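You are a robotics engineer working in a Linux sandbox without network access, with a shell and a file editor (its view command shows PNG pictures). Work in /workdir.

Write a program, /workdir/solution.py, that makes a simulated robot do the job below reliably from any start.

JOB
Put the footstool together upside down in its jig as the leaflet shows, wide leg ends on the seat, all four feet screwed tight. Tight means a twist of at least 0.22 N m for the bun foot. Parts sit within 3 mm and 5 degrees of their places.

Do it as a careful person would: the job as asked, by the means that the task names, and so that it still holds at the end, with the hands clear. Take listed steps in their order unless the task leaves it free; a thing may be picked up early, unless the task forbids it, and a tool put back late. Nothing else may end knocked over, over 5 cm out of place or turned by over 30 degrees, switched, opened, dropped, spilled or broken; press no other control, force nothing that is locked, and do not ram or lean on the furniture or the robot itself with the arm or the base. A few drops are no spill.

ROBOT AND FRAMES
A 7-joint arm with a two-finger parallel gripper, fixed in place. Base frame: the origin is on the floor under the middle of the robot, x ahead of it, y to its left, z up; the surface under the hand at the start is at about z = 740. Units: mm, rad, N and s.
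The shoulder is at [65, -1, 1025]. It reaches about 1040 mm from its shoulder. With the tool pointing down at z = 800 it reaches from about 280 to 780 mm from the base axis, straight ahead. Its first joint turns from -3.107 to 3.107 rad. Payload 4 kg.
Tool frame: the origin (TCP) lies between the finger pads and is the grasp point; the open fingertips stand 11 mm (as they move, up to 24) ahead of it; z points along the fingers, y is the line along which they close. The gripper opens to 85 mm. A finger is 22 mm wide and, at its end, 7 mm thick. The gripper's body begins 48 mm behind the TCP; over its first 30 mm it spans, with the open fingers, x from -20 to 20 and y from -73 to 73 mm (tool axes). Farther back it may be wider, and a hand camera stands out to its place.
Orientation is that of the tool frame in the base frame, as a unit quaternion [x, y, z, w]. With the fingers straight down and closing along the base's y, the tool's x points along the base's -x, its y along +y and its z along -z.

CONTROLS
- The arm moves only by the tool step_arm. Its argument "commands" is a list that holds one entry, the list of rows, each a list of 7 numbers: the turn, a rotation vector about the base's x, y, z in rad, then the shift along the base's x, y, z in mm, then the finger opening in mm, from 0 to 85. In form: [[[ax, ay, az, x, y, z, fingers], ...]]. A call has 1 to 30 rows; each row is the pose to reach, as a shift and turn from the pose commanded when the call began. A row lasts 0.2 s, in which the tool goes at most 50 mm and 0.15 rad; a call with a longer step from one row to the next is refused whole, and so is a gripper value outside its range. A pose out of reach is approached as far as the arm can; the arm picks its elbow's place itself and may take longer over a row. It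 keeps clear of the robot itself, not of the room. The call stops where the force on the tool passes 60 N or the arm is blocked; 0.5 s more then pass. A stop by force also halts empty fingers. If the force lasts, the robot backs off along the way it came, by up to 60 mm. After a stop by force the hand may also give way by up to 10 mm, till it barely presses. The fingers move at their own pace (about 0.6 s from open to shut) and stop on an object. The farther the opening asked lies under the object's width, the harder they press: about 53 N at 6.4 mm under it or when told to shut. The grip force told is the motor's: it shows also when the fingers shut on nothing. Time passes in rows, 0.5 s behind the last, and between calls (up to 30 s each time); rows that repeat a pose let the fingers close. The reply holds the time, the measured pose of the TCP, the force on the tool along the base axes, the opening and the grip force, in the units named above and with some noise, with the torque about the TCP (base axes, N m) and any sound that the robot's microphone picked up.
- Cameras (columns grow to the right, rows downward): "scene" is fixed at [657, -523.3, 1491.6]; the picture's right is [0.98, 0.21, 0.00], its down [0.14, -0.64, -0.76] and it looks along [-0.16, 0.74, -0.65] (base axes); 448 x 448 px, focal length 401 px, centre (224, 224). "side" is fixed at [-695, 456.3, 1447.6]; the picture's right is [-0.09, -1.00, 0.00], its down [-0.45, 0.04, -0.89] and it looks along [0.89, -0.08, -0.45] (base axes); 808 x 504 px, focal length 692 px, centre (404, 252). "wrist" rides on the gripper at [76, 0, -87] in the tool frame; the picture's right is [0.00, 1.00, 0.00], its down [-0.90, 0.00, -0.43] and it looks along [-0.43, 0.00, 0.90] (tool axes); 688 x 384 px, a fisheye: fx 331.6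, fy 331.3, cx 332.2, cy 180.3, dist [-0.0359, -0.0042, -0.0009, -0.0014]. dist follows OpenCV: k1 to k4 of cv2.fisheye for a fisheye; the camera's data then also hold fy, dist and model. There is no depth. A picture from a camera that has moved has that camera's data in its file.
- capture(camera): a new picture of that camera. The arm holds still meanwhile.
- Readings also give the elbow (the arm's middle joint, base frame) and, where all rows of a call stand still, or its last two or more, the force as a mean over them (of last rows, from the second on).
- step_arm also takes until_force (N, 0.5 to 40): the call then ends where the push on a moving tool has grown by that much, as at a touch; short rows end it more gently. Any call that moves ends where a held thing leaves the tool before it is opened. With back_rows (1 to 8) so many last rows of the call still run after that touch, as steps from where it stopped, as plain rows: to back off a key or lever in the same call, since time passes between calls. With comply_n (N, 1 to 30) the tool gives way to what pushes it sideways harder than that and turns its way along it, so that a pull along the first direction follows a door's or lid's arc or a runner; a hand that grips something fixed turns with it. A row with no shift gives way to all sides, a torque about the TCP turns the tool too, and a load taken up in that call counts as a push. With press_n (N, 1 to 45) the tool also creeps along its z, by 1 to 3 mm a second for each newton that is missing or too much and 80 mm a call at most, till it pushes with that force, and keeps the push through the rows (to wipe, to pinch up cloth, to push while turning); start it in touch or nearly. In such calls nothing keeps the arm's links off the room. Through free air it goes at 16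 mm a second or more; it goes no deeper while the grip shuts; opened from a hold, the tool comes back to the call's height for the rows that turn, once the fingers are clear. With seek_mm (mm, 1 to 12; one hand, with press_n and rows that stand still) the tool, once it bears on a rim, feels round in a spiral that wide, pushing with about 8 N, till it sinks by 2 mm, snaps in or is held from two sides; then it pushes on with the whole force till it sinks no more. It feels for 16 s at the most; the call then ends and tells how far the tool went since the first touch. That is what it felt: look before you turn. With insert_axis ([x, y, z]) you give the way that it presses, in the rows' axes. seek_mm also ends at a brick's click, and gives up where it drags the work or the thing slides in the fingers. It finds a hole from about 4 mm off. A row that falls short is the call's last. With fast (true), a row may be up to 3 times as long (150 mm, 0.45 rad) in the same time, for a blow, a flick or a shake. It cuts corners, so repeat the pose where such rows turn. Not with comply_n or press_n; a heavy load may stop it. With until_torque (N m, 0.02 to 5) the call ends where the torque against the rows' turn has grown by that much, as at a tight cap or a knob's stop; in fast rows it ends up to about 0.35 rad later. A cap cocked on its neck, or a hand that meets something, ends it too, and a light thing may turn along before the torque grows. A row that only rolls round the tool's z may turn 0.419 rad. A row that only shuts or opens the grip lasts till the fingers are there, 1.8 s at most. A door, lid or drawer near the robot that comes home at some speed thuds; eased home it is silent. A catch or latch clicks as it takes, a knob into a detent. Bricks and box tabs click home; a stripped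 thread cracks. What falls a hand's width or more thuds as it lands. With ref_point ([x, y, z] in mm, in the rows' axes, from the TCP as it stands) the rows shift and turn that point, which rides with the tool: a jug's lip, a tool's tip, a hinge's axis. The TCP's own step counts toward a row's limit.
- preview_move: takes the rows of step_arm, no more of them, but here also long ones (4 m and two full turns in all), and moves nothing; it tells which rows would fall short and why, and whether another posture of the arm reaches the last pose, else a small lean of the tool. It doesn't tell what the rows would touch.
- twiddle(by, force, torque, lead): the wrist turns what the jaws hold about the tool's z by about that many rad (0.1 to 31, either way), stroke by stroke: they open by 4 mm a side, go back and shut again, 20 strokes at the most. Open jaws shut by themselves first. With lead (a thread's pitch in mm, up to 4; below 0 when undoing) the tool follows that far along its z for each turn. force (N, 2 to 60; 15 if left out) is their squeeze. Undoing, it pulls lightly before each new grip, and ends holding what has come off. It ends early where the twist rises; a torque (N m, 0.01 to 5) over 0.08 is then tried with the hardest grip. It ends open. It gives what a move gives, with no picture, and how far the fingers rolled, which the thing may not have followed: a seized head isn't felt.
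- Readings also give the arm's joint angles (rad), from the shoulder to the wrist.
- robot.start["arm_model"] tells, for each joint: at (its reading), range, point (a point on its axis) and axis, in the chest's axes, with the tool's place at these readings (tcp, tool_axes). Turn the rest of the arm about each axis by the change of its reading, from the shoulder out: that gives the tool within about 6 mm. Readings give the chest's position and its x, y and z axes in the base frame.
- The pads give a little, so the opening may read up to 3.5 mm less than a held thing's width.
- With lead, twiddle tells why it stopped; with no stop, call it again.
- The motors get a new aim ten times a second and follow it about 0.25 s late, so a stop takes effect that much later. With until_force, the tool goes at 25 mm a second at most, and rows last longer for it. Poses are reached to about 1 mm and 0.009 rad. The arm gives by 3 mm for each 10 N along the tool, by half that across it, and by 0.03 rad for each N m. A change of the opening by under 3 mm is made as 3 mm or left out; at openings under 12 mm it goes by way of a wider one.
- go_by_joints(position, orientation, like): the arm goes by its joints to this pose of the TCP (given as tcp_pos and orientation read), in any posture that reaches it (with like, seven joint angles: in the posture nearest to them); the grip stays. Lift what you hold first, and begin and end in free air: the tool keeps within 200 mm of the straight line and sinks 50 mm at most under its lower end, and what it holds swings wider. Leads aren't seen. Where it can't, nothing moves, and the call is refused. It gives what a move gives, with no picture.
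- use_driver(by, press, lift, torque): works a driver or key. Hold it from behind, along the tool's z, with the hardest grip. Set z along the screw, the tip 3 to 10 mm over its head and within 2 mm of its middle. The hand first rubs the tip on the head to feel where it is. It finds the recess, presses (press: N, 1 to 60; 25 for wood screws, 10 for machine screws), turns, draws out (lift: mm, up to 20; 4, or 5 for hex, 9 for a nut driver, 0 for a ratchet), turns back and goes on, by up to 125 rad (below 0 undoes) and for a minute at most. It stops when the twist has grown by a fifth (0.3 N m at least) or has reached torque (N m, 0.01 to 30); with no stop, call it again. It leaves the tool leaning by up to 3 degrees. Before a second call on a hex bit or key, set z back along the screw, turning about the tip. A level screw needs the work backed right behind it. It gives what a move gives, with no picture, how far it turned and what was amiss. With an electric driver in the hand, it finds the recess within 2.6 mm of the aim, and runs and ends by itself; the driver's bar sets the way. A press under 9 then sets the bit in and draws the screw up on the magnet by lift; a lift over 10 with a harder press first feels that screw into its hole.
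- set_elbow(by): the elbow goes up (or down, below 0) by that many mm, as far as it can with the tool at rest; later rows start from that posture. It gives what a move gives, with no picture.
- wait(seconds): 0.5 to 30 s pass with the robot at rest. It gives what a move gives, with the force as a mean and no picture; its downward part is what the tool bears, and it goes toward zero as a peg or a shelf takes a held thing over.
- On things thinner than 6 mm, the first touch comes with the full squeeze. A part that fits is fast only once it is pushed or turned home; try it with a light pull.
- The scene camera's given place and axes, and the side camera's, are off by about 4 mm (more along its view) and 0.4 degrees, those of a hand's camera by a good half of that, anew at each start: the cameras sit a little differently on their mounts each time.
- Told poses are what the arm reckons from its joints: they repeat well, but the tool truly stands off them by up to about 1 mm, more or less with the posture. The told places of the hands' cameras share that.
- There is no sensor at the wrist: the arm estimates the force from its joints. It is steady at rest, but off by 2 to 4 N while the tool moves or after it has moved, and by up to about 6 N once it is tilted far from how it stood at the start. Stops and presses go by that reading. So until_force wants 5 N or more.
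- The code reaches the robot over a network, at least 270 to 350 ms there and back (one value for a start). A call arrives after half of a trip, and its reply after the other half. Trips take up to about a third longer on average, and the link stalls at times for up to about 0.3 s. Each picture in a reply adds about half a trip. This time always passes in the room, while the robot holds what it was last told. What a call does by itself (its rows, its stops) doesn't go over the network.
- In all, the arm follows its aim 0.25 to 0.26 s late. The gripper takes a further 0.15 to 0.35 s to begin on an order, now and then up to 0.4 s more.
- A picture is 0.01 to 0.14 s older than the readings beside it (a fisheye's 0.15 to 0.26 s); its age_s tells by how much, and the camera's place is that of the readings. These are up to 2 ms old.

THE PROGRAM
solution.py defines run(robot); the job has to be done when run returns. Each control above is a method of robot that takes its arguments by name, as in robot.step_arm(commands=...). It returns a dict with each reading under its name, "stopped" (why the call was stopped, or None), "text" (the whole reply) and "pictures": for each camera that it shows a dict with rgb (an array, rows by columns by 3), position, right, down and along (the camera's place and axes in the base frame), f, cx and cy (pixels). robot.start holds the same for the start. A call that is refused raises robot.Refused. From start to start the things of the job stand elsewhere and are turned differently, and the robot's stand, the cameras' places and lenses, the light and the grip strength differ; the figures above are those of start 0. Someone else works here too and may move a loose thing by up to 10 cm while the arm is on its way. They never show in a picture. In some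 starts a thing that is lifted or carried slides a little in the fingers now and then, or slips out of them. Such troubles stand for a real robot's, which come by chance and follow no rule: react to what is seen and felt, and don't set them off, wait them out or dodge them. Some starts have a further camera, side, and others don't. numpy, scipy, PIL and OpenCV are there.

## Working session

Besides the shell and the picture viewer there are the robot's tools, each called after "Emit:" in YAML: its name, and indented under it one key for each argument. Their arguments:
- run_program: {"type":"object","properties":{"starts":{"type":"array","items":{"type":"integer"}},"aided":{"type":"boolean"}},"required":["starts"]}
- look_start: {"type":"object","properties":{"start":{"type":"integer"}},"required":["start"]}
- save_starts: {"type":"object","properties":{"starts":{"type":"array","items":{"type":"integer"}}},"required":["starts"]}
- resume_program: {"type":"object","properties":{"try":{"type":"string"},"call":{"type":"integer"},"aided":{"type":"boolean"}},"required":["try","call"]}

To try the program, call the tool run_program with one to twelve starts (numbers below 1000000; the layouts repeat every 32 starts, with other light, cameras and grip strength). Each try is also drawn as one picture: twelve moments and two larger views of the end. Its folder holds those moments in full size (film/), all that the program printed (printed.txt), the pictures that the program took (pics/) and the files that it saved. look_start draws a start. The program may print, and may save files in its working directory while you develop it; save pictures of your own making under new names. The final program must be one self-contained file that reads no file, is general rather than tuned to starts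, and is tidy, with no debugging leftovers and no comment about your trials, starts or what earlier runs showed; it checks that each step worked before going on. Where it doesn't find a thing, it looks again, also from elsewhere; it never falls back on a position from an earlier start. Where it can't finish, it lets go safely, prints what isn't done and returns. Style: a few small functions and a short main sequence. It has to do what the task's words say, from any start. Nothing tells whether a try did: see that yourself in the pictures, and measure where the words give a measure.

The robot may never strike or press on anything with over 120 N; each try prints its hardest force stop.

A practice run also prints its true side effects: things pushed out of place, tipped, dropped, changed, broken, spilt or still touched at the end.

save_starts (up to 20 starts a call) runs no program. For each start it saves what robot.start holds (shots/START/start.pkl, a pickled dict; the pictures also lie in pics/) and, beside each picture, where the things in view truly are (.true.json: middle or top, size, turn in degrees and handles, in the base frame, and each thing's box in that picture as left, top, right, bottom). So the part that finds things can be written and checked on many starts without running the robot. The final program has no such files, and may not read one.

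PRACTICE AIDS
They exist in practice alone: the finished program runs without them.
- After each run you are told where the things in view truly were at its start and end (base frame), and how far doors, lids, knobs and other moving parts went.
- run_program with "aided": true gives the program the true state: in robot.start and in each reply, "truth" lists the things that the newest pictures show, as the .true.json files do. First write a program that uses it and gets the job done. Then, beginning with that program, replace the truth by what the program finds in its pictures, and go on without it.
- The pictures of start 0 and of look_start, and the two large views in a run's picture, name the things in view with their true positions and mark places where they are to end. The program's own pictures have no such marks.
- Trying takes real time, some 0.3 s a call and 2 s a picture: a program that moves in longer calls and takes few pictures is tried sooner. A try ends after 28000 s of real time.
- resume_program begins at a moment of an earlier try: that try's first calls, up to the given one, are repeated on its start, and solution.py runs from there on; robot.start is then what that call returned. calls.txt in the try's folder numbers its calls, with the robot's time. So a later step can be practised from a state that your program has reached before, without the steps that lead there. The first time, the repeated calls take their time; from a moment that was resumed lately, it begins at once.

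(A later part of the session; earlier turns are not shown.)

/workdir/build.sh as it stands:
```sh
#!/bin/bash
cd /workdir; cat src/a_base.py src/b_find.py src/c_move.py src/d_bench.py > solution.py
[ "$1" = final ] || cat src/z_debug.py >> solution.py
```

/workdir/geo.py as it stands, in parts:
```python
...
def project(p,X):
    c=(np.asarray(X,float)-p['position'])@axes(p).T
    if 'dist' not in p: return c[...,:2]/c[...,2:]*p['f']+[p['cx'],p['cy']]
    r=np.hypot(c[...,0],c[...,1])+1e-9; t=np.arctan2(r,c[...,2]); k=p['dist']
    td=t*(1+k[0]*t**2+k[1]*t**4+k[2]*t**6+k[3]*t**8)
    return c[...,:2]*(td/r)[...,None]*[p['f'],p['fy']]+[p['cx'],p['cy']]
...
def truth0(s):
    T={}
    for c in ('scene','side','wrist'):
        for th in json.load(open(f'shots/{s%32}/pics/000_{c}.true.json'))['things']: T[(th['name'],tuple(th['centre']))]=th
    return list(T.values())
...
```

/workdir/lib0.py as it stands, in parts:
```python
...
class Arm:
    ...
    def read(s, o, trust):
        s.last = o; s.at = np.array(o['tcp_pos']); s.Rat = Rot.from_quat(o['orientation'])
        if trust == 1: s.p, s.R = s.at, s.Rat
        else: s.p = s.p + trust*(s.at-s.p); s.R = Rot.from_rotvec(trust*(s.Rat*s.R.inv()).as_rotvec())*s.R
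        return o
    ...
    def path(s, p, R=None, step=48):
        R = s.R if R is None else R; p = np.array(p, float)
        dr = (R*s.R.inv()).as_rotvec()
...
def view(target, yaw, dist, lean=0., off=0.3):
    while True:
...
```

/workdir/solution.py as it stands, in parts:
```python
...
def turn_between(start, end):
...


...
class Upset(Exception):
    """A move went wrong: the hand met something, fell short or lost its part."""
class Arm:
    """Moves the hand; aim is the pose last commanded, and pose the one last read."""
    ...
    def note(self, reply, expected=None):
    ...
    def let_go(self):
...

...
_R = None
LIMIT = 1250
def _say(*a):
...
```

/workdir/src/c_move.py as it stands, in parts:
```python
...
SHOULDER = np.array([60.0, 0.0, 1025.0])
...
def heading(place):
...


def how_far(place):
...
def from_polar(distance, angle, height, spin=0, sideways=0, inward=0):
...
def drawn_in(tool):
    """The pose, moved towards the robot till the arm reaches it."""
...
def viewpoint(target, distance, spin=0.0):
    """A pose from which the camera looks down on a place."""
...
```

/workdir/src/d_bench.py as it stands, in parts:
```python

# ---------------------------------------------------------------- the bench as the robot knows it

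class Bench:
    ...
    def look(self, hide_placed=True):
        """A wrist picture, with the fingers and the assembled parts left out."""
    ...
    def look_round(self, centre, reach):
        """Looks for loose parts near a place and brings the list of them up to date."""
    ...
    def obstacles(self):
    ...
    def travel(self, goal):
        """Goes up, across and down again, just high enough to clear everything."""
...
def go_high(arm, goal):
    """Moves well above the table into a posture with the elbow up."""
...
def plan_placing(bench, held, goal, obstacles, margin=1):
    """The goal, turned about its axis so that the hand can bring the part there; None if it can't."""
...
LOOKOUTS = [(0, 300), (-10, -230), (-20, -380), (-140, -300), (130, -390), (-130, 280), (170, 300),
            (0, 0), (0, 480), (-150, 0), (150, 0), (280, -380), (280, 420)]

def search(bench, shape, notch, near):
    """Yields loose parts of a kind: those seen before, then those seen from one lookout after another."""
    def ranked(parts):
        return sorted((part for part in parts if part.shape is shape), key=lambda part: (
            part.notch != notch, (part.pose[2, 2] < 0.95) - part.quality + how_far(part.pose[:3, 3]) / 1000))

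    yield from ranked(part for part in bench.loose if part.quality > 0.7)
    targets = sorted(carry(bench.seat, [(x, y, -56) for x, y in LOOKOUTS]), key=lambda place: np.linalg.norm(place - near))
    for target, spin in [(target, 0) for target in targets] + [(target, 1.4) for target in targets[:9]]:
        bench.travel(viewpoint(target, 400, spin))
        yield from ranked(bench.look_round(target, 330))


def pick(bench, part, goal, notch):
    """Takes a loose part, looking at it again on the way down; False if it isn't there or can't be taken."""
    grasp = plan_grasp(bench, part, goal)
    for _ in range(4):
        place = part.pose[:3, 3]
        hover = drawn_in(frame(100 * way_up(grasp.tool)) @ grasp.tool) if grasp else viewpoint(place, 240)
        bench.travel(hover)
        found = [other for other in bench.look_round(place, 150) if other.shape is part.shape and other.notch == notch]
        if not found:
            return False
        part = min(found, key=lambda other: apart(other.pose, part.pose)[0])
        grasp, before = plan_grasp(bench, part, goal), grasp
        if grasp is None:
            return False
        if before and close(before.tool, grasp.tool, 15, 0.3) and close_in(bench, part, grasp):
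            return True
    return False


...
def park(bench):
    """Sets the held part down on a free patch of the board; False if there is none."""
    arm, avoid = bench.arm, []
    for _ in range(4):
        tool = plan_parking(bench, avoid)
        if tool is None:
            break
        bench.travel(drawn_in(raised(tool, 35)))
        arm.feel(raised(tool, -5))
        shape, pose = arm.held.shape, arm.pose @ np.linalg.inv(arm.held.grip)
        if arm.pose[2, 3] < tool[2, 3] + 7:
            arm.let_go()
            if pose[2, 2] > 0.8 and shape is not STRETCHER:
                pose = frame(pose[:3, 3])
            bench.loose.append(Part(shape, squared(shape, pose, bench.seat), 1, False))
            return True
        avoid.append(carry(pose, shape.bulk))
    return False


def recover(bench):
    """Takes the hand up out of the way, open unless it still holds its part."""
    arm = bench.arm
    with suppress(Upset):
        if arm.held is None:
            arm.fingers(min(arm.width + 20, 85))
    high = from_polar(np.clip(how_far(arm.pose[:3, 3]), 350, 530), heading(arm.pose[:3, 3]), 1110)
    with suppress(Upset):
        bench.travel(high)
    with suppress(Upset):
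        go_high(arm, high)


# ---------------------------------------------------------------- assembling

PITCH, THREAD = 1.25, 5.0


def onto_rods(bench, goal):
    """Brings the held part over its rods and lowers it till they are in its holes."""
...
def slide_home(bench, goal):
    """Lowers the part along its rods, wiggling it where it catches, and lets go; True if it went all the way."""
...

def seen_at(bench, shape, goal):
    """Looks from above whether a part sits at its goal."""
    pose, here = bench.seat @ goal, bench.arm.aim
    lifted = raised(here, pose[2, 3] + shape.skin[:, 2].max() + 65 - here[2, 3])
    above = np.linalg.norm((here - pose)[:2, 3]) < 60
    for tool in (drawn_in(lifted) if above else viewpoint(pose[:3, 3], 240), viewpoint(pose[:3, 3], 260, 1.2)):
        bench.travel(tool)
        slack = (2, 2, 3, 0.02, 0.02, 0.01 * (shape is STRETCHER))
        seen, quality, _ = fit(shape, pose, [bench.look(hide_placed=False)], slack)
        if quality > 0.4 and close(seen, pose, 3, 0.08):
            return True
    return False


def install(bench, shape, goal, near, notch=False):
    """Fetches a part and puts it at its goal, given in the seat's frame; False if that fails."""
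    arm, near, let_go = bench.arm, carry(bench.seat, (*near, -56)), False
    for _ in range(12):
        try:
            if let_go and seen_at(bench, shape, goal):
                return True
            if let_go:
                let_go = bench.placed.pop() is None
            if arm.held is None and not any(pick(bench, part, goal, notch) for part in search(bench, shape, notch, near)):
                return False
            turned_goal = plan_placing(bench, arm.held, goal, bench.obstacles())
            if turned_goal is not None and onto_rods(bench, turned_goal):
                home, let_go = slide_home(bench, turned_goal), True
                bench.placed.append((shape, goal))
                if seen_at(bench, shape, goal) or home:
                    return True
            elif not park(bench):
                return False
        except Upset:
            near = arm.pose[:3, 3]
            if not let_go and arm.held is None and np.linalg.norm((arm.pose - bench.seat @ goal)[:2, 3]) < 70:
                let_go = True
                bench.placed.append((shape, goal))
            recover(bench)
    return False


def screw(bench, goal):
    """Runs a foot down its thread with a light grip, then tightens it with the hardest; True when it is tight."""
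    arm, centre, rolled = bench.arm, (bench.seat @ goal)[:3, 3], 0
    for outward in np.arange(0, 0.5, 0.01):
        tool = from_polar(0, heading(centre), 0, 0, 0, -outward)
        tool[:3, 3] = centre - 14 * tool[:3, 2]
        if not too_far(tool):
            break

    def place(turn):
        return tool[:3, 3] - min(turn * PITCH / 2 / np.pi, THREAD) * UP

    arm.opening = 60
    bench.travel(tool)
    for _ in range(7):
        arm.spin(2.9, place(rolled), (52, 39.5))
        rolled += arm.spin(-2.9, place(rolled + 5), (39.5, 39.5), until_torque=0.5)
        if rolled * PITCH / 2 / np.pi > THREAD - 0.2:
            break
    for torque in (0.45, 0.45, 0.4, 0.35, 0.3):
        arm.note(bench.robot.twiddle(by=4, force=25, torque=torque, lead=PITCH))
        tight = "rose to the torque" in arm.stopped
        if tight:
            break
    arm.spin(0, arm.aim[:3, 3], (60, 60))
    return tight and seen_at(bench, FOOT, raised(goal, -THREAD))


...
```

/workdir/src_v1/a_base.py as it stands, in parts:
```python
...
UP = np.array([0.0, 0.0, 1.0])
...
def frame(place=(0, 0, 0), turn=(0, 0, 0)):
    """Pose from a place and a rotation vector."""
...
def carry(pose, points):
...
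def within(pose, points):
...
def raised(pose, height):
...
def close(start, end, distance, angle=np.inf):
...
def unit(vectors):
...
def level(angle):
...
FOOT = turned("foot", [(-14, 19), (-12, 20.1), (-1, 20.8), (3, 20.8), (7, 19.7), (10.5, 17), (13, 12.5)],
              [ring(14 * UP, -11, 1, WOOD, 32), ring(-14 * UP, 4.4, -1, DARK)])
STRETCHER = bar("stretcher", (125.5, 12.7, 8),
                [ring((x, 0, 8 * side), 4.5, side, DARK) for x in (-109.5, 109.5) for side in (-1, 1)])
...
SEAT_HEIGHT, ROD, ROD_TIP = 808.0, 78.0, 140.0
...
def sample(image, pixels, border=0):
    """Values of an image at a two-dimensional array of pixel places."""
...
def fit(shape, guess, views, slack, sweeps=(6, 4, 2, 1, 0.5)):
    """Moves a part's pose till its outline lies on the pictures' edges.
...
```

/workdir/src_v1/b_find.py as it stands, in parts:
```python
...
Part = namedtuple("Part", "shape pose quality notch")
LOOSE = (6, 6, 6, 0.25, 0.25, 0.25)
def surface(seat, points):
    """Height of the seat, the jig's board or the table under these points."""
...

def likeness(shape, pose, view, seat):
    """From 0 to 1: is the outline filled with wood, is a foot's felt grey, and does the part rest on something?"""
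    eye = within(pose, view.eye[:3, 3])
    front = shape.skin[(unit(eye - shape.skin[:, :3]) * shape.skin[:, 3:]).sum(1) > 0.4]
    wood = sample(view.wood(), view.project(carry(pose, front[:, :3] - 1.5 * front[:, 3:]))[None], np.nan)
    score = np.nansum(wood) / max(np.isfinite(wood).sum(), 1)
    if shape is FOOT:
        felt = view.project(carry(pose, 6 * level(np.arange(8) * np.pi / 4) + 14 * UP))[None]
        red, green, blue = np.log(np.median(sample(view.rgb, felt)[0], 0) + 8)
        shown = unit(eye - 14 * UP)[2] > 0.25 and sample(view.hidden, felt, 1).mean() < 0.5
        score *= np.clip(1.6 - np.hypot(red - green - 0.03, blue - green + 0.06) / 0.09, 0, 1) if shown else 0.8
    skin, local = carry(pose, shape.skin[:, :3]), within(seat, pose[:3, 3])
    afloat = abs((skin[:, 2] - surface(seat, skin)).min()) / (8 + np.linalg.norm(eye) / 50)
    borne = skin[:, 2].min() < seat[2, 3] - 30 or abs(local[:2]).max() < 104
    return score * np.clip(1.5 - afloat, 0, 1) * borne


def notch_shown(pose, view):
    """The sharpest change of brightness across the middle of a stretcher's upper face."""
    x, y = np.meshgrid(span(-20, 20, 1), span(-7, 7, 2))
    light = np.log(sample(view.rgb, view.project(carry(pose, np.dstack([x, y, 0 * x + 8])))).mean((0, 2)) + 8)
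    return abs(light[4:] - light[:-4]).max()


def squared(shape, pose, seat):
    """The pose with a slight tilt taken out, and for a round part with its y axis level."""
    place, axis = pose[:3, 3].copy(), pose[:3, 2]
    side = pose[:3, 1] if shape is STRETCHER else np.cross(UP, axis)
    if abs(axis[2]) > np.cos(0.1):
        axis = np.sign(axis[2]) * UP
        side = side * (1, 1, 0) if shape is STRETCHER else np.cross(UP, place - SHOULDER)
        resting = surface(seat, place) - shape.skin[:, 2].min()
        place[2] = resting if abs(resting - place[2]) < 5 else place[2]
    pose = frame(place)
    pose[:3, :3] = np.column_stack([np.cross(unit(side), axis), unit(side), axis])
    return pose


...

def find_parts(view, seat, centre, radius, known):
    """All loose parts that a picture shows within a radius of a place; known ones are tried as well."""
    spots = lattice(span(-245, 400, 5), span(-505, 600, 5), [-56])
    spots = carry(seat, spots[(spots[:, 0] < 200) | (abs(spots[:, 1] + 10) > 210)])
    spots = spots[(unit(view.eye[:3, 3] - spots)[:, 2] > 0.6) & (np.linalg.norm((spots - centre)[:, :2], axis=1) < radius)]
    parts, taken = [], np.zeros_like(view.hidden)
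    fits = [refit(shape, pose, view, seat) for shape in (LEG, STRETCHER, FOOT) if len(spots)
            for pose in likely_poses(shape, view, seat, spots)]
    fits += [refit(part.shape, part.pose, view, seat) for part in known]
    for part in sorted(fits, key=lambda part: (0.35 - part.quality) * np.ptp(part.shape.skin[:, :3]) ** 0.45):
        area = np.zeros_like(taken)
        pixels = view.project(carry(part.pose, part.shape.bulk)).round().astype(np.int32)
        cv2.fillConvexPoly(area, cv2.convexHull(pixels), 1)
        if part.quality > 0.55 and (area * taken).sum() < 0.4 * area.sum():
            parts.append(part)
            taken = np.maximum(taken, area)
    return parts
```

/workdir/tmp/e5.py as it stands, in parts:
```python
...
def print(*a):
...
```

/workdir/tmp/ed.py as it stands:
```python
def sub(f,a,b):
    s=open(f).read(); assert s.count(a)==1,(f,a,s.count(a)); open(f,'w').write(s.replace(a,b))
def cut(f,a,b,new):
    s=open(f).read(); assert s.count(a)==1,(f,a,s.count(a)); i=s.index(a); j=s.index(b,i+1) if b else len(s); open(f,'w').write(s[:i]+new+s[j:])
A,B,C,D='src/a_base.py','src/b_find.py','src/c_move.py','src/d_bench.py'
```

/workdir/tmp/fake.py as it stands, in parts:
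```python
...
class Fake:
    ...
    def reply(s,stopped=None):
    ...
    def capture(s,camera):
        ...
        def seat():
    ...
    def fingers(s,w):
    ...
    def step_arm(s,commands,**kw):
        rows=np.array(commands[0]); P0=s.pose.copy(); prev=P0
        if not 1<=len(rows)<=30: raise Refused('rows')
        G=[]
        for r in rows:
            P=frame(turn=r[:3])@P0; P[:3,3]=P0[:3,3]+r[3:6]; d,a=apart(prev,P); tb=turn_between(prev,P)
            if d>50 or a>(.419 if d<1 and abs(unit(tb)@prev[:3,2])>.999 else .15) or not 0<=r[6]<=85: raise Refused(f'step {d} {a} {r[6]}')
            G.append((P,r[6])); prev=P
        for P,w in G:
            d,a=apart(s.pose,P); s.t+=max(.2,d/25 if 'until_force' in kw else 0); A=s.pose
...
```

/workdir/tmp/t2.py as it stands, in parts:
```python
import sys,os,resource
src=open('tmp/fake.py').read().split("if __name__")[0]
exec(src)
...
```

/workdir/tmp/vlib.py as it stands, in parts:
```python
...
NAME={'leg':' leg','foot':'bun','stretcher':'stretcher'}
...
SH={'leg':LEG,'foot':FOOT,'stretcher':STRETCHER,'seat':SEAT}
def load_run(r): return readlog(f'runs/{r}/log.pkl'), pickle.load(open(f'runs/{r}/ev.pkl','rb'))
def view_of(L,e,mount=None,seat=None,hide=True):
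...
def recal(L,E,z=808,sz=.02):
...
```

```bash
cd /workdir && export OMP_NUM_THREADS=1; python - <<'E'
import sys; sys.path.insert(0,'/workdir')
from geo import *
print({n:sorted({round(t['centre'][2]) for t in truth0(n) if 'stretcher' in t['name']}) for n in range(32)})
E
python - <<'E'
exec(open('/workdir/tmp/ed.py').read())
import os; os.chdir('/workdir')
cut(B,"def likeness","def notch_shown",'''def likeness(shape, pose, view):
    """From 0 to 1: is the outline filled with wood, and is a foot's felt grey?"""
    eye = within(pose, view.eye[:3, 3])
    front = shape.skin[(unit(eye - shape.skin[:, :3]) * shape.skin[:, 3:]).sum(1) > 0.4]
    wood = sample(view.wood(), view.project(carry(pose, front[:, :3] - 1.5 * front[:, 3:]))[None], np.nan)
    score = np.nansum(wood) / max(np.isfinite(wood).sum(), 1)
    if shape is FOOT:
        felt = view.project(carry(pose, 6 * level(np.arange(8) * np.pi / 4) + 14 * UP))[None]
        red, green, blue = np.log(np.median(sample(view.rgb, felt)[0], 0) + 8)
        shown = unit(eye - 14 * UP)[2] > 0.25 and sample(view.hidden, felt, 1).mean() < 0.5
        score *= np.clip(1.6 - np.hypot(red - green - 0.03, blue - green + 0.06) / 0.09, 0, 1) if shown else 0.8
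    return score


''')
cut(B,"def squared","def find_parts",'''def squared(shape, pose):
    """The pose with a slight tilt taken out, and for a round part with its y axis level."""
    place, axis = pose[:3, 3], pose[:3, 2]
    side = pose[:3, 1] if shape is STRETCHER else np.cross(UP, axis)
    if abs(axis[2]) > np.cos(0.04 if shape is STRETCHER and abs(pose[2, 0]) > 0.04 else 0.1):
        axis = np.sign(axis[2]) * UP
        side = side * (1, 1, 0) if shape is STRETCHER else np.cross(UP, place - SHOULDER)
    pose = frame(place)
    pose[:3, :3] = np.column_stack([np.cross(unit(side), axis), unit(side), axis])
    return pose


def rested(shape, pose, view, seat):
    """The pose, slid along the line of sight till the part rests on a surface, and how likely that is."""
    skin, sight = carry(pose, shape.skin[:, :3]), pose[:3, 3] - view.eye[:3, 3]
    lowest = skin[skin[:, 2] < skin[:, 2].min() + 2][::4]
    drops = skin[:, 2].min() - surface(seat, lowest[:, None] + 5 * level(np.arange(4) * np.pi / 2)).ravel()
    drop = drops[abs(drops).argmin()]
    borne = skin[:, 2].min() < seat[2, 3] - 30 or abs(within(seat, pose[:3, 3])[:2]).max() < 104
    likely = np.clip(1.7 - abs(drop) / (8 + np.linalg.norm(sight) / 50), 0, 1) * borne
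    return frame(-drop * sight / sight[2] * (abs(drop) < 9)) @ pose, likely


def refit(shape, guess, view, seat):
    """The loose part that lies about at this pose."""
    pose, quality, _ = fit(shape, guess, [view], LOOSE)
    resting, likely = rested(shape, squared(shape, pose), view, seat)
    quality *= likely * likeness(shape, pose, view) if quality > 0.3 else 0
    return Part(shape, resting, quality, shape is STRETCHER and notch_shown(pose, view) > 0.4)


''')
sub(D,"squared(shape, pose, bench.seat)","squared(shape, pose)")
E
cat > tmp/g4.py <<'E'
exec(open('tmp/vlib.py').read())
rows=[]
for r in sys.argv[1:]:
    L,E=load_run(r); seat,q,m,V=recal(L,E); T=truth0(int(r.split('start')[1]))
    for e in E:
        if e['by']!='find_parts': continue
        v=view_of(L,e,m,seat)
        for n,P,q0,_ in e['res']:
            t=min((t for t in T if NAME[n] in t['name']),key=lambda t:np.linalg.norm(t['centre']-P[:3,3])); c=np.array(t['centre'])
            if np.linalg.norm(c-P[:3,3])>15: continue
            p=refit(SH[n],P,v,seat)
            rows.append((n,r[9:],e['n'],np.linalg.norm(c-v.eye[:3,3]),np.linalg.norm((P[:3,3]-c)[:2]),P[2,3]-c[2],np.linalg.norm((p.pose[:3,3]-c)[:2]),p.pose[2,3]-c[2],q0,p.quality,t['tilt'],np.degrees(np.arccos(p.pose[2,2]))))
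for n in ('leg','stretcher','foot'):
    for lo,hi in ((0,270),(270,700)):
        A=np.array([x[3:] for x in rows if x[0]==n and lo<x[3]<=hi])
        if len(A): print(n,lo,len(A),*[np.percentile(abs(A[:,k]),[50,90,100]).round(1) for k in (1,2,3,4)],A[:,5:7].mean(0))
for x in rows:
    if x[6]>3 or abs(x[7])>3 or x[9]<x[8]-.15 or (x[10]%180>3): print(x[:3],np.round(x[3:],1))
E
python tmp/g4.py 011_start0 011_start23 011_start2 011_start1 011_start6 011_start9
```

```text
{0: [760], 1: [760], 2: [760], 3: [760], 4: [760], 5: [760], 6: [760], 7: [760], 8: [760], 9: [760], 10: [760], 11: [760], 12: [760], 13: [760], 14: [760], 15: [760], 16: [760], 17: [760], 18: [760], 19: [760], 20: [748, 760], 21: [760], 22: [760], 23: [760], 24: [760], 25: [760], 26: [760], 27: [760], 28: [760], 29: [760], 30: [760], 31: [760]}
leg 0 37 [1.2 2.3 3.1] [1.5 4.3 4.5] [1.2 2.1 3. ] [0.  0.  0.2] [0.94 0.94]
leg 270 30 [1.1 2.  3.4] [1.7 4.2 4.4] [1.3 2.2 4.3] [0.  0.  1.1] [0.93 0.92]
stretcher 0 26 [1.1 2.4 3.2] [1.6 5.1 5.1] [1.4 2.8 4.1] [0.  1.  7.5] [0.88 0.88]
stretcher 270 11 [1.9 3.  3.1] [1.6 3.1 5.1] [1.9 2.7 3.2] [2.4 4.5 4.8] [0.79 0.83]
foot 0 47 [1.5 3.2 4.5] [1.9 4.3 7.1] [1.6 3.2 4.5] [ 0.   1.1 12. ] [0.89 0.89]
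foot 270 32 [2.5 4.6 7.4] [ 2.2  5.1 10.4] [2.2 4.2 5.6] [0.  1.5 7.7] [0.88 0.87]
('leg', '0', 15) [394.    3.4   2.6   4.3   0.    0.9   0.9   0.    0. ]
('foot', '0', 85) [465.9   2.4  -2.    2.8   2.2   0.6   0.5  42.   43.6]
('foot', '0', 289) [448.4   3.7  -4.9   3.   -7.7   0.7   0.7  42.   38.3]
('foot', '0', 289) [422.4   5.4  -0.9   4.3   1.7   0.6   0.6  43.   38.2]
('foot', '0', 291) [213.7   3.   -2.3   1.6   1.3   0.9   0.8  42.   34.5]
('foot', '0', 396) [423.9   7.4  -4.1   4.6   1.6   0.7   0.7  43.   36.5]
('foot', '0', 405) [389.5   5.9  -3.1   5.6   1.4   0.8   0.8  43.   35. ]
('foot', '0', 414) [391.7   4.7  -1.3   5.    1.4   0.8   0.8  43.   35.2]
('foot', '0', 441) [217.6   2.2  -3.1   4.3   1.8   0.8   0.9  43.   38.4]
('stretcher', '23', 91) [395.3   2.3   2.2   1.8   4.3   0.8   0.8   0.   11. ]
('foot', '23', 273) [226.3   4.   -4.1   3.1 -12.    0.9   0.9   0.    0. ]
('foot', '23', 282) [226.2   3.6  -4.8   2.8 -12.    0.9   0.9   0.    0. ]
('foot', '23', 284) [394.2   3.3   2.2   3.4   0.    0.9   0.9   0.    0. ]
('foot', '23', 291) [226.    4.5  -7.1   3.4 -12.    0.7   0.9   0.    0. ]
('foot', '23', 295) [225.9   3.2   2.2   3.3   0.    0.9   0.9   0.    0. ]
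('foot', '2', 127) [275.6   3.7   0.4   3.5  -1.    0.6   0.6   0.  180. ]
('leg', '1', 15) [397.1   2.    1.3   3.9   0.    0.9   0.9   0.    0. ]
('stretcher', '1', 85) [397.4   0.8  -0.1   2.4   4.5   0.8   0.8   0.    6.7]
('stretcher', '1', 85) [390.4   3.    1.6   3.2  -2.8   0.7   0.9 180.    3.7]
('stretcher', '1', 87) [239.8   1.   -1.1   4.1   2.9   0.9   0.9   0.    8.3]
('foot', '1', 87) [269.8   2.8   1.6   3.8  -1.    0.6   0.5   0.  180. ]
('foot', '1', 128) [254.6   3.4   1.2   4.5  -1.    0.6   0.6   0.  180. ]
('leg', '6', 74) [388.2   1.7   2.8   1.2   1.1   1.    1.   94.   95.6]
('leg', '6', 76) [226.7   2.9   1.7   1.1   0.2   1.    1.   94.   94.3]
('stretcher', '6', 144) [395.4   3.1   1.6   1.2   4.2   0.7   0.7   0.   10.6]
('foot', '6', 167) [287.2   2.4   4.5   3.3   0.    0.9   0.9   0.    0. ]
('stretcher', '9', 85) [397.7   1.4  -1.5   0.9   4.8   0.8   0.7   0.   10.8]
('stretcher', '9', 87) [241.6   3.    1.3   2.8   7.5   0.8   0.8 180.    4. ]
```

```bash
cd /workdir && export OMP_NUM_THREADS=1; python - <<'E'
exec(open('/workdir/tmp/ed.py').read())
cut(B,"def squared","def refit",'''def squared(shape, pose):
    """The pose with a slight tilt taken out, and for a round part with its y axis level."""
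    along, side, axis, place = pose[:3].T
    if shape is STRETCHER:
        along = along * (1, 1, abs(along[2]) > 0.07)
        axis = np.cross(along, side * (1, 1, abs(side[2]) > 0.35))
        side = np.cross(axis, along)
    elif abs(axis[2]) > np.cos(0.1):
        axis, side = np.sign(axis[2]) * UP, np.cross(UP, place - SHOULDER)
    else:
        side = np.cross(UP, axis)
    pose = frame(place)
    pose[:3, :3] = unit(np.array([np.cross(side, axis), side, axis])).T
    return pose


def rested(shape, pose, view, seat):
    """The pose, slid along the line of sight till the part rests on a surface, and how likely that is."""
    skin, sight = carry(pose, shape.skin[:, :3]), pose[:3, 3] - view.eye[:3, 3]
    bottom = skin[:, 2].min()
    sole = skin[skin[:, 2] < bottom + 2][::4, None] + 5 * level(np.arange(4) * np.pi / 2)
    drop = min(bottom - surface(seat, sole).max(0), key=abs)
    borne = bottom < seat[2, 3] - 30 or abs(within(seat, pose[:3, 3])[:2]).max() < 104
    likely = np.clip(1.7 - abs(drop) / (8 + np.linalg.norm(sight) / 50), 0, 1) * borne
    return frame(-drop * sight / sight[2] * (abs(drop) < 9)) @ pose, likely


''')
cut(D,"def seen_at","def screw",'''def seen_at(bench, shape, goal):
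    """Looks from above whether a part sits at its goal."""
    pose, here = bench.seat @ goal, bench.arm.aim
    lifted = raised(here, pose[2, 3] + shape.skin[:, 2].max() + 65 - here[2, 3])
    above = np.linalg.norm((here - pose)[:2, 3]) < 60
    for tool in (drawn_in(lifted) if above else viewpoint(pose[:3, 3], 240), viewpoint(pose[:3, 3], 260, 1.2)):
        with suppress(Upset):
            bench.travel(tool)
        slack = (2, 2, 3, 0.02, 0.02, 0.01 * (shape is STRETCHER))
        seen, quality, _ = fit(shape, pose, [bench.look(hide_placed=False)], slack)
        if quality > 0.4 and close(seen, pose, 3, 0.08):
            return True
    return False


def install(bench, shape, goal, near, notch=False):
    """Fetches a part and puts it at its goal, given in the seat's frame; False if that fails."""
    arm = bench.arm
    for _ in range(12):
        try:
            if not (arm.held or any(pick(bench, part, goal, notch) for part in search(bench, shape, notch, near))):
                return False
            turned_goal = plan_placing(bench, arm.held, goal, bench.obstacles())
            if turned_goal is None or not onto_rods(bench, turned_goal):
                if park(bench):
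                    continue
                return False
            felt_home = slide_home(bench, turned_goal)
        except Upset:
            lost_at_goal = not arm.held and np.linalg.norm((arm.pose - bench.seat @ goal)[:2, 3]) < 70
            recover(bench)
            felt_home, near = False, (0, 0)
            if not lost_at_goal:
                continue
        bench.placed.append((shape, goal))
        if seen_at(bench, shape, goal) or felt_home:
            return True
        bench.placed.pop()
    return False


''')
cut(D,"def search","def pick",'''def search(bench, shape, notch, near):
    """Yields loose parts of a kind: those seen before, then those seen from one lookout after another."""
    def ranked(parts):
        return sorted((part for part in parts if part.shape is shape), key=lambda part: (
            part.notch != notch, -surface(bench.seat, part.pose[:3, 3]) // 30,
            (part.pose[2, 2] < 0.95) - part.quality + how_far(part.pose[:3, 3]) / 1000))

    yield from ranked(part for part in bench.loose if part.quality > 0.7)
    lookouts = sorted(LOOKOUTS, key=lambda place: np.linalg.norm(np.subtract(place, near)))
    for place, spin in [*product(lookouts, [0]), *product(lookouts[:9], [1.4])]:
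        target = carry(bench.seat, (*place, -56))
        bench.travel(viewpoint(target, 400, spin))
        yield from ranked(bench.look_round(target, 330))


''')
sub(D,"part.notch != notch, -surface(bench.seat, part.pose[:3, 3]) // 30,","part.notch != notch, surface(bench.seat, part.pose[:3, 3]) < SEAT_HEIGHT - 1,")
cut(D,"def recover","# ------",'''def recover(bench):
    """Takes the hand up out of the way, open unless it still holds its part; all loose parts are then in doubt."""
    arm = bench.arm
    bench.loose = [part._replace(quality=0) for part in bench.loose]
    with suppress(Upset):
        if arm.held is None:
            arm.fingers(min(arm.width + 20, 85))
    high = from_polar(np.clip(how_far(arm.pose[:3, 3]), 350, 530), heading(arm.pose[:3, 3]), 1110)
    with suppress(Upset):
        bench.travel(high)
    with suppress(Upset):
        go_high(arm, high)
        if arm.held is None:
            arm.fingers(70)


''')
s=open('tmp/fake.py').read()
s=s.replace("        rows=np.array(commands[0]); P0","""        if 'seek_mm' in kw:
            t=s.held; k=np.linalg.norm(s.rods[:,:2]-t.pose[:2,3],axis=1).argmin(); d=np.r_[s.rods[k,:2]-t.pose[:2,3],953-t.pose[2,3]]; s.t+=10
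            if np.linalg.norm(d[:2])<4.5: s.pose=frame(d)@s.pose; t.pose=s.pose@s.grip; t.rod=True
            return s.reply('sank')
        rows=np.array(commands[0]); P0""")
open('tmp/fake.py','w').write(s)
E
python tmp/g4.py 011_start0 011_start23 011_start2 011_start1 011_start6 011_start9 | head -22 & python tmp/fake.py 0 6 23; wait
```

```text
leg 0 37 [1.2 2.3 3.1] [1.5 4.3 4.5] [1.2 2.1 3. ] [0.  0.  0.2] [0.94 0.94]
leg 270 30 [1.1 2.  3.4] [1.7 4.2 4.4] [1.3 2.2 4.3] [0.  0.  1.1] [0.93 0.92]
stretcher 0 26 [1.1 2.4 3.2] [1.6 5.1 5.1] [1.4 2.6 3.3] [0. 0. 0.] [0.88 0.88]
stretcher 270 11 [1.9 3.  3.1] [1.6 3.1 5.1] [2.  2.7 3.5] [0. 0. 0.] [0.79 0.83]
foot 0 47 [1.5 3.2 4.5] [1.9 4.3 7.1] [1.6 3.3 4.5] [0.  1.  9.4] [0.89 0.89]
foot 270 32 [2.5 4.6 7.4] [ 2.2  5.1 10.4] [2.2 4.2 5.6] [0.  1.5 7.7] [0.88 0.87]
('leg', '0', 15) [394.    3.4   2.6   4.3   0.    0.9   0.9   0.    0. ]
('foot', '0', 85) [465.9   2.4  -2.    2.8   2.2   0.6   0.5  42.   43.6]
('foot', '0', 289) [448.4   3.7  -4.9   3.   -7.7   0.7   0.7  42.   38.3]
('foot', '0', 289) [422.4   5.4  -0.9   4.3   1.7   0.6   0.6  43.   38.2]
('foot', '0', 291) [213.7   3.   -2.3   1.6   1.3   0.9   0.8  42.   34.5]
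('foot', '0', 396) [423.9   7.4  -4.1   4.6   1.6   0.7   0.7  43.   36.5]
('foot', '0', 405) [389.5   5.9  -3.1   5.6   1.4   0.8   0.8  43.   35. ]
('foot', '0', 414) [391.7   4.7  -1.3   5.    1.4   0.8   0.8  43.   35.2]
('foot', '0', 441) [217.6   2.2  -3.1   4.3   1.8   0.8   0.9  43.   38.4]
('foot', '23', 273) [226.3   4.   -4.1   3.3   0.    0.9   0.9   0.    0. ]
('foot', '23', 282) [226.2   3.6  -4.8   3.    0.    0.9   0.9   0.    0. ]
('foot', '23', 284) [394.2   3.3   2.2   3.4   0.    0.9   0.9   0.    0. ]
('foot', '23', 291) [226.    4.5  -7.1   3.5  -9.4   0.7   0.9   0.    0. ]
('foot', '23', 295) [225.9   3.2   2.2   3.3   0.    0.9   0.9   0.    0. ]
('foot', '2', 127) [275.6   3.7   0.4   3.5  -1.    0.6   0.6   0.  180. ]
('leg', '1', 15) [397.1   2.    1.3   3.9   0.    0.9   0.9   0.    0. ]
== layout 0 The footstool is assembled and its feet are tight.
   sim 563 calls 276 real 30 warn [] fails {'seen_at': 1, 'recover': 1} parks 1 z [863, 863, 863, 863, 926, 926, 948, 948, 948, 948]
== layout 6 The footstool is assembled and its feet are tight.
   sim 590 calls 293 real 31 warn [] fails {'seen_at': 1, 'recover': 1} parks 2 z [863, 863, 863, 863, 926, 926, 948, 948, 948, 948]
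== layout 23 The footstool is assembled and its feet are tight.
   sim 554 calls 274 real 30 warn [] fails {'seen_at': 1, 'recover': 1} parks 1 z [863, 863, 863, 863, 926, 926, 948, 948, 948, 948]
```

```bash
cd /workdir && cat > src/z_drop.py <<'E'

# ---- practice of the recovery: lets go of each part once on its way
_rng = None
_armed = [False]
_follow = Arm.follow
def _truth(tag, shape):
    o = _R.capture(camera='scene')
    key = {'leg': ' leg', 'foot': 'bun', 'stretcher': 'stretcher'}[shape.name]
    for t in o.get('truth', []):
        if key in t['name']:
            _say('   TRUTH', tag, shape.name, within(_B[0].seat, t['centre']).round(), 'tilt', t.get('tilt'), 'yaw', t.get('yaw'))
def _dropping(self, way):
    if not (self.held and _armed[0] and len(way) > 6): return _follow(self, way)
    _armed[0] = False
    k = int(_rng.integers(1, min(len(way) - 2, 26)))
    held, self.held = self.held, None
    rows = [[*turn_between(self.aim, p), *(p - self.aim)[:3, 3], self.opening if i < k else held.width + 8] for i, p in enumerate(way[:k + 3])]
    self.note(self.robot.step_arm(commands=[np.array(rows).tolist()]), way[:k + 3][-1])
    _say('DROP', held.shape.name, 'row', k, 'of', len(way), 'at', within(_B[0].seat, (way[k] @ np.linalg.inv(held.grip))[:3, 3]).round())
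    self.fingers(0)
    _B[1] = held.shape
    raise Upset('injected drop')
Arm.follow = _dropping
_B = [None, None]
_recover = recover
def recover(bench):
    _recover(bench)
    if _B[1]: _truth('after drop', _B[1]); _B[1] = None
_install = install
def install(bench, shape, *a):
    global _rng
    _rng = _rng or np.random.default_rng(int(bench.seat[0, 3] * 100))
    _B[0] = bench; _armed[0] = True
    if not _install(bench, shape, *a):
        _say('INSTALL FAILED', shape.name); _truth('failed', shape)
        if bench.arm.held: bench.arm.let_go()
    return True
def fasten(bench, goal): return True
E
./build.sh && cat src/z_drop.py >> solution.py && sed -i 's/^LIMIT = 1250/LIMIT = 1100/' solution.py && python -c "
exec(open('solution.py').read()); print('ok')"; rm -f dbg.txt
```

```text
ok
```

Emit:
run_program:
  starts: [3,5,8,11,15,17]
  aided: true

```text
start 3: the program ran to its end; ended at 936 s after 494 calls; force stops 0; side effects: fs leg was dropped, not set down; fs leg was dropped, not set down; fs leg was dropped, not set down; picture: runs/012_start3/film.png
truly, at the start (base frame, mm): turned stool leg middle [288.0, 409.0, 807.0], turned -12.0 degrees; turned stool leg middle [346.0, 523.0, 807.0], turned -133.0 degrees; turned stool leg middle [189.0, 338.0, 807.0], turned 153.0 degrees; turned stool leg middle [375.0, 469.0, 807.0], turned -141.0 degrees; notched stretcher middle [619.0, 89.0, 760.0], turned 45.0 degrees; notched stretcher middle [665.0, 43.0, 760.0], turned 45.0 degrees; bun foot middle [657.0, -61.0, 766.0], turned -171.0 degrees; bun foot middle [781.0, -132.0, 754.0], turned 179.0 degrees; bun foot middle [717.0, -10.0, 766.0], turned -86.0 degrees; bun foot middle [814.0, -54.0, 766.0], turned 149.0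 degrees; padded stool top middle [488.0, 234.0, 850.0], turned -45.0 degrees; stool jig middle [467.0, 212.0, 761.0], turned -45.0 degrees
truly, at the end (base frame, mm): turned stool leg middle [489.0, 124.0, 863.0], turned -180.0 degrees; turned stool leg middle [377.0, 234.0, 863.0], turned 51.0 degrees; turned stool leg middle [488.0, 344.0, 863.0], turned 149.0 degrees; turned stool leg middle [599.0, 234.0, 863.0], turned -167.0 degrees; notched stretcher middle [489.0, 234.0, 926.0], turned 0.0 degrees; notched stretcher middle [488.0, 235.0, 926.0], turned 90.0 degrees; bun foot middle [599.0, 235.0, 953.0], turned -71.0 degrees; bun foot middle [488.0, 344.0, 953.0], turned 67.0 degrees; bun foot middle [378.0, 234.0, 953.0], turned -46.0 degrees; bun foot middle [489.0, 124.0, 953.0], turned 167.0 degrees; padded stool top middle [488.0, 234.0, 850.0], turned -45.0 degrees; stool jig middle [467.0, 212.0, 761.0], turned -45.0 degrees
The footstool is assembled and its feet are tight.

start 5: the program ran to its end; ended at 945 s after 507 calls; force stops 0; side effects: fs leg was dropped, not set down; fs leg was dropped, not set down; fs bar was dropped, not set down; picture: runs/012_start5/film.png
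truly, at the start (base frame, mm): turned stool leg middle [279.0, 431.0, 807.0], turned -122.0 degrees; turned stool leg middle [419.0, 597.0, 807.0], turned 161.0 degrees; turned stool leg middle [239.0, 481.0, 807.0], turned -157.0 degrees; turned stool leg middle [383.0, 675.0, 807.0], turned 111.0 degrees; notched stretcher middle [654.0, 194.0, 760.0], turned 45.0 degrees; notched stretcher middle [700.0, 148.0, 760.0], turned 45.0 degrees; bun foot middle [718.0, 8.0, 766.0], turned 131.0 degrees; bun foot middle [649.0, -48.0, 766.0], turned -142.0 degrees; bun foot middle [774.0, 117.0, 766.0], turned -45.0 degrees; bun foot middle [898.0, 175.0, 766.0], turned -31.0 degrees
truly, at the end (base frame, mm): turned stool leg middle [523.0, 449.0, 863.0], turned -3.0 degrees; turned stool leg middle [524.0, 228.0, 863.0], turned 132.0 degrees; turned stool leg middle [633.0, 340.0, 863.0], turned 157.0 degrees; turned stool leg middle [412.0, 339.0, 863.0], turned 39.0 degrees; notched stretcher middle [524.0, 340.0, 926.0], turned 0.0 degrees; notched stretcher middle [523.0, 340.0, 926.0], turned -90.0 degrees; bun foot middle [523.0, 450.0, 953.0], turned -15.0 degrees; bun foot middle [523.0, 229.0, 953.0], turned -94.0 degrees; bun foot middle [634.0, 340.0, 953.0], turned -24.0 degrees; bun foot middle [413.0, 339.0, 953.0], turned 7.0 degrees; padded stool top middle [523.0, 339.0, 850.0], turned -45.0 degrees; stool jig middle [502.0, 318.0, 761.0], turned -45.0 degrees
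The footstool is assembled and its feet are tight.

start 8: the program ran to its end; ended at 1100 s after 525 calls; force stops 0; side effects: fs foot is still touched; fs leg was dropped, not set down; fs bar was dropped, not set down; fs bar was dropped, not set down; fs leg was dropped, not set down; fs leg was dropped, not set down; picture: runs/012_start8/film.png
truly, at the start (base frame, mm): turned stool leg middle [204.0, 308.0, 807.0], turned -2.0 degrees; turned stool leg middle [344.0, 426.0, 807.0], turned -91.0 degrees; turned stool leg middle [166.0, 443.0, 807.0], turned -164.0 degrees; turned stool leg middle [424.0, 476.0, 807.0], turned -72.0 degrees; notched stretcher middle [619.0, 88.0, 760.0], turned 45.0 degrees; notched stretcher middle [665.0, 42.0, 760.0], turned 45.0 degrees; bun foot middle [622.0, -166.0, 766.0], turned -48.0 degrees; bun foot middle [644.0, -81.0, 766.0], turned 46.0 degrees; bun foot middle [786.0, -43.0, 766.0], turned 22.0 degrees; bun foot middle [845.0, 70.0, 766.0], turned -169.0 degrees
truly, at the end (base frame, mm): turned stool leg middle [488.0, 123.0, 863.0], turned -63.0 degrees; turned stool leg middle [598.0, 232.0, 863.0], turned -134.0 degrees; turned stool leg middle [488.0, 344.0, 863.0], turned -171.0 degrees; turned stool leg middle [378.0, 233.0, 863.0], turned 76.0 degrees; notched stretcher middle [539.0, 180.0, 816.0], turned 14.0 degrees; notched stretcher middle [562.0, 244.0, 826.0], turned 87.0 degrees; bun foot middle [487.0, 122.0, 953.0], turned -16.0 degrees; bun foot middle [597.0, 233.0, 953.0], turned 84.0 degrees; bun foot middle [490.0, 341.0, 977.0], turned 73.0 degrees; bun foot middle [845.0, 70.0, 766.0], turned -169.0 degrees; padded stool top middle [487.0, 233.0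, 850.0], turned -45.0 degrees; footstool leaflet middle [638.0, 493.0, 873.0], turned -49.0 degrees; stool jig middle [467.0, 212.0, 761.0], turned -45.0 degrees
time limit of the debug build

start 11: the program ran to its end; ended at 1102 s after 540 calls; force stops 0; side effects: fs leg was dropped, not set down; fs leg was dropped, not set down; fs bar was dropped, not set down; picture: runs/012_start11/film.png
truly, at the start (base frame, mm): turned stool leg middle [145.0, 524.0, 807.0], turned -159.0 degrees; turned stool leg middle [360.0, 636.0, 807.0], turned 73.0 degrees; turned stool leg middle [249.0, 475.0, 807.0], turned -125.0 degrees; turned stool leg middle [365.0, 522.0, 807.0], turned 92.0 degrees; notched stretcher middle [619.0, 159.0, 760.0], turned 45.0 degrees; notched stretcher middle [665.0, 113.0, 760.0], turned 45.0 degrees; bun foot middle [602.0, -47.0, 766.0], turned 165.0 degrees; bun foot middle [754.0, -25.0, 766.0], turned 129.0 degrees; bun foot middle [701.0, 21.0, 766.0], turned 10.0 degrees; bun foot middle [871.0, 116.0, 766.0], turned 80.0 degrees; padded stool top middle [488.0, 304.0, 850.0], turned -45.0 degrees; stool jig middle [467.0, 283.0, 761.0], turned -45.0 degrees
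truly, at the end (base frame, mm): turned stool leg middle [377.0, 304.0, 863.0], turned -70.0 degrees; turned stool leg middle [488.0, 415.0, 863.0], turned 54.0 degrees; turned stool leg middle [488.0, 193.0, 863.0], turned -163.0 degrees; turned stool leg middle [598.0, 302.0, 863.0], turned 62.0 degrees; notched stretcher middle [487.0, 305.0, 926.0], turned 90.0 degrees; notched stretcher middle [666.0, 112.0, 760.0], turned 46.0 degrees; bun foot middle [606.0, 237.0, 773.0], turned 41.0 degrees; bun foot middle [487.0, 193.0, 953.0], turned -76.0 degrees; bun foot middle [598.0, 303.0, 953.0], turned 38.0 degrees; bun foot middle [871.0, 116.0, 766.0], turned 80.0 degrees; staple strip middle [1056.0, 317.0, 745.0], turned -45.0 degrees; staple strip middle [1141.0, 326.0, 745.0], turned -32.0 degrees; staple box middle [1071.0, 431.0, 754.0], turned -45.0 degrees; staple strip middle [1095.0, 419.0, 749.0], turned -42.0 degrees; staple strip middle [1074.0, 434.0, 749.0], turned -46.0 degrees; staple strip middle [1053.0, 450.0, 749.0], turned -43.0 degrees
time limit of the debug build

start 15: the program ran to its end; ended at 1102 s after 503 calls; force stops 0; side effects: fs bar was dropped, not set down; fs bar was dropped, not set down; fs leg was dropped, not set down; fs leg was dropped, not set down; picture: runs/012_start15/film.png
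truly, at the start (base frame, mm): turned stool leg middle [318.0, 569.0, 807.0], turned 123.0 degrees; turned stool leg middle [446.0, 625.0, 807.0], turned -121.0 degrees; turned stool leg middle [172.0, 525.0, 807.0], turned 47.0 degrees; turned stool leg middle [375.0, 605.0, 807.0], turned 75.0 degrees; notched stretcher middle [654.0, 195.0, 760.0], turned 45.0 degrees; notched stretcher middle [700.0, 149.0, 760.0], turned 45.0 degrees; bun foot middle [607.0, -6.0, 766.0], turned 15.0 degrees; bun foot middle [749.0, 80.0, 766.0], turned -35.0 degrees; bun foot middle [709.0, -7.0, 766.0], turned -162.0 degrees; bun foot middle [832.0, 96.0, 766.0], turned -165.0 degrees; padded stool top middle [523.0, 340.0, 850.0], turned -45.0 degrees; stool jig middle [502.0, 318.0, 761.0], turned -45.0 degrees
truly, at the end (base frame, mm): turned stool leg middle [630.0, 339.0, 863.0], turned 87.0 degrees; turned stool leg middle [522.0, 450.0, 863.0], turned -161.0 degrees; turned stool leg middle [410.0, 340.0, 863.0], turned -143.0 degrees; turned stool leg middle [520.0, 229.0, 863.0], turned 42.0 degrees; notched stretcher middle [655.0, 249.0, 760.0], turned 45.0 degrees; notched stretcher middle [662.0, 198.0, 760.0], turned 40.0 degrees; bun foot middle [606.0, -5.0, 766.0], turned 16.0 degrees; bun foot middle [749.0, 80.0, 766.0], turned -35.0 degrees; bun foot middle [708.0, -7.0, 766.0], turned -162.0 degrees; bun foot middle [831.0, 97.0, 766.0], turned -165.0 degrees; padded stool top middle [521.0, 339.0, 850.0], turned -45.0 degrees; stool jig middle [502.0, 318.0, 761.0], turned -45.0 degrees
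truly, parts that move: yellow air stapler magazine slide slides from 0 (shut) to 110 (open) mm: 0 at the start, 0 to 0 on the way, 0 at the end; yellow air stapler trigger turns from 0 (shut) to 14 (open) degrees: -0 at the start, -0 to -0 on the way, -0 at the end
time limit of the debug build

start 17: the program ran to its end; ended at 1101 s after 642 calls; force stops 0; side effects: fs leg is still touched; fs leg was dropped, not set down; fs leg was dropped, not set down; picture: runs/012_start17/film.png
truly, at the start (base frame, mm): turned stool leg middle [179.0, 541.0, 807.0], turned -36.0 degrees; turned stool leg middle [320.0, 486.0, 807.0], turned 139.0 degrees; turned stool leg middle [120.0, 478.0, 807.0], turned -64.0 degrees; turned stool leg middle [274.0, 559.0, 807.0], turned -161.0 degrees; notched stretcher middle [583.0, 124.0, 760.0], turned 45.0 degrees; notched stretcher middle [629.0, 78.0, 760.0], turned 45.0 degrees; bun foot middle [691.0, -24.0, 766.0], turned 12.0 degrees; bun foot middle [535.0, -109.0, 766.0], turned -163.0 degrees; bun foot middle [646.0, -104.0, 766.0], turned 126.0 degrees; bun foot middle [807.0, 96.0, 766.0], turned 62.0 degrees; padded stool top middle [452.0, 269.0, 850.0], turned -45.0 degrees; stool jig middle [431.0, 248.0, 761.0], turned -45.0 degrees; footstool leaflet middle [634.0, 509.0, 873.0], turned -49.0 degrees
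truly, at the end (base frame, mm): turned stool leg middle [152.0, 517.0, 771.0], turned -58.0 degrees; turned stool leg middle [563.0, 268.0, 863.0], turned 107.0 degrees; turned stool leg middle [453.0, 159.0, 973.0], turned 82.0 degrees; turned stool leg middle [452.0, 159.0, 863.0], turned -79.0 degrees; notched stretcher middle [584.0, 124.0, 760.0], turned 45.0 degrees; notched stretcher middle [630.0, 78.0, 760.0], turned 45.0 degrees; bun foot middle [691.0, -25.0, 766.0], turned 12.0 degrees; bun foot middle [536.0, -110.0, 766.0], turned -163.0 degrees; bun foot middle [647.0, -105.0, 766.0], turned 126.0 degrees; bun foot middle [808.0, 96.0, 766.0], turned 62.0 degrees; loose thread middle [-6.0, 807.0, 741.0]; stool jig middle [432.0, 247.0, 761.0], turned -45.0 degrees; padded stool top middle [453.0, 269.0, 850.0], turned -45.0 degrees
truly, parts that move: yellow air stapler magazine slide slides from 0 (shut) to 110 (open) mm: 0 at the start, 0 to 0 on the way, 0 at the end
time limit of the debug build
```

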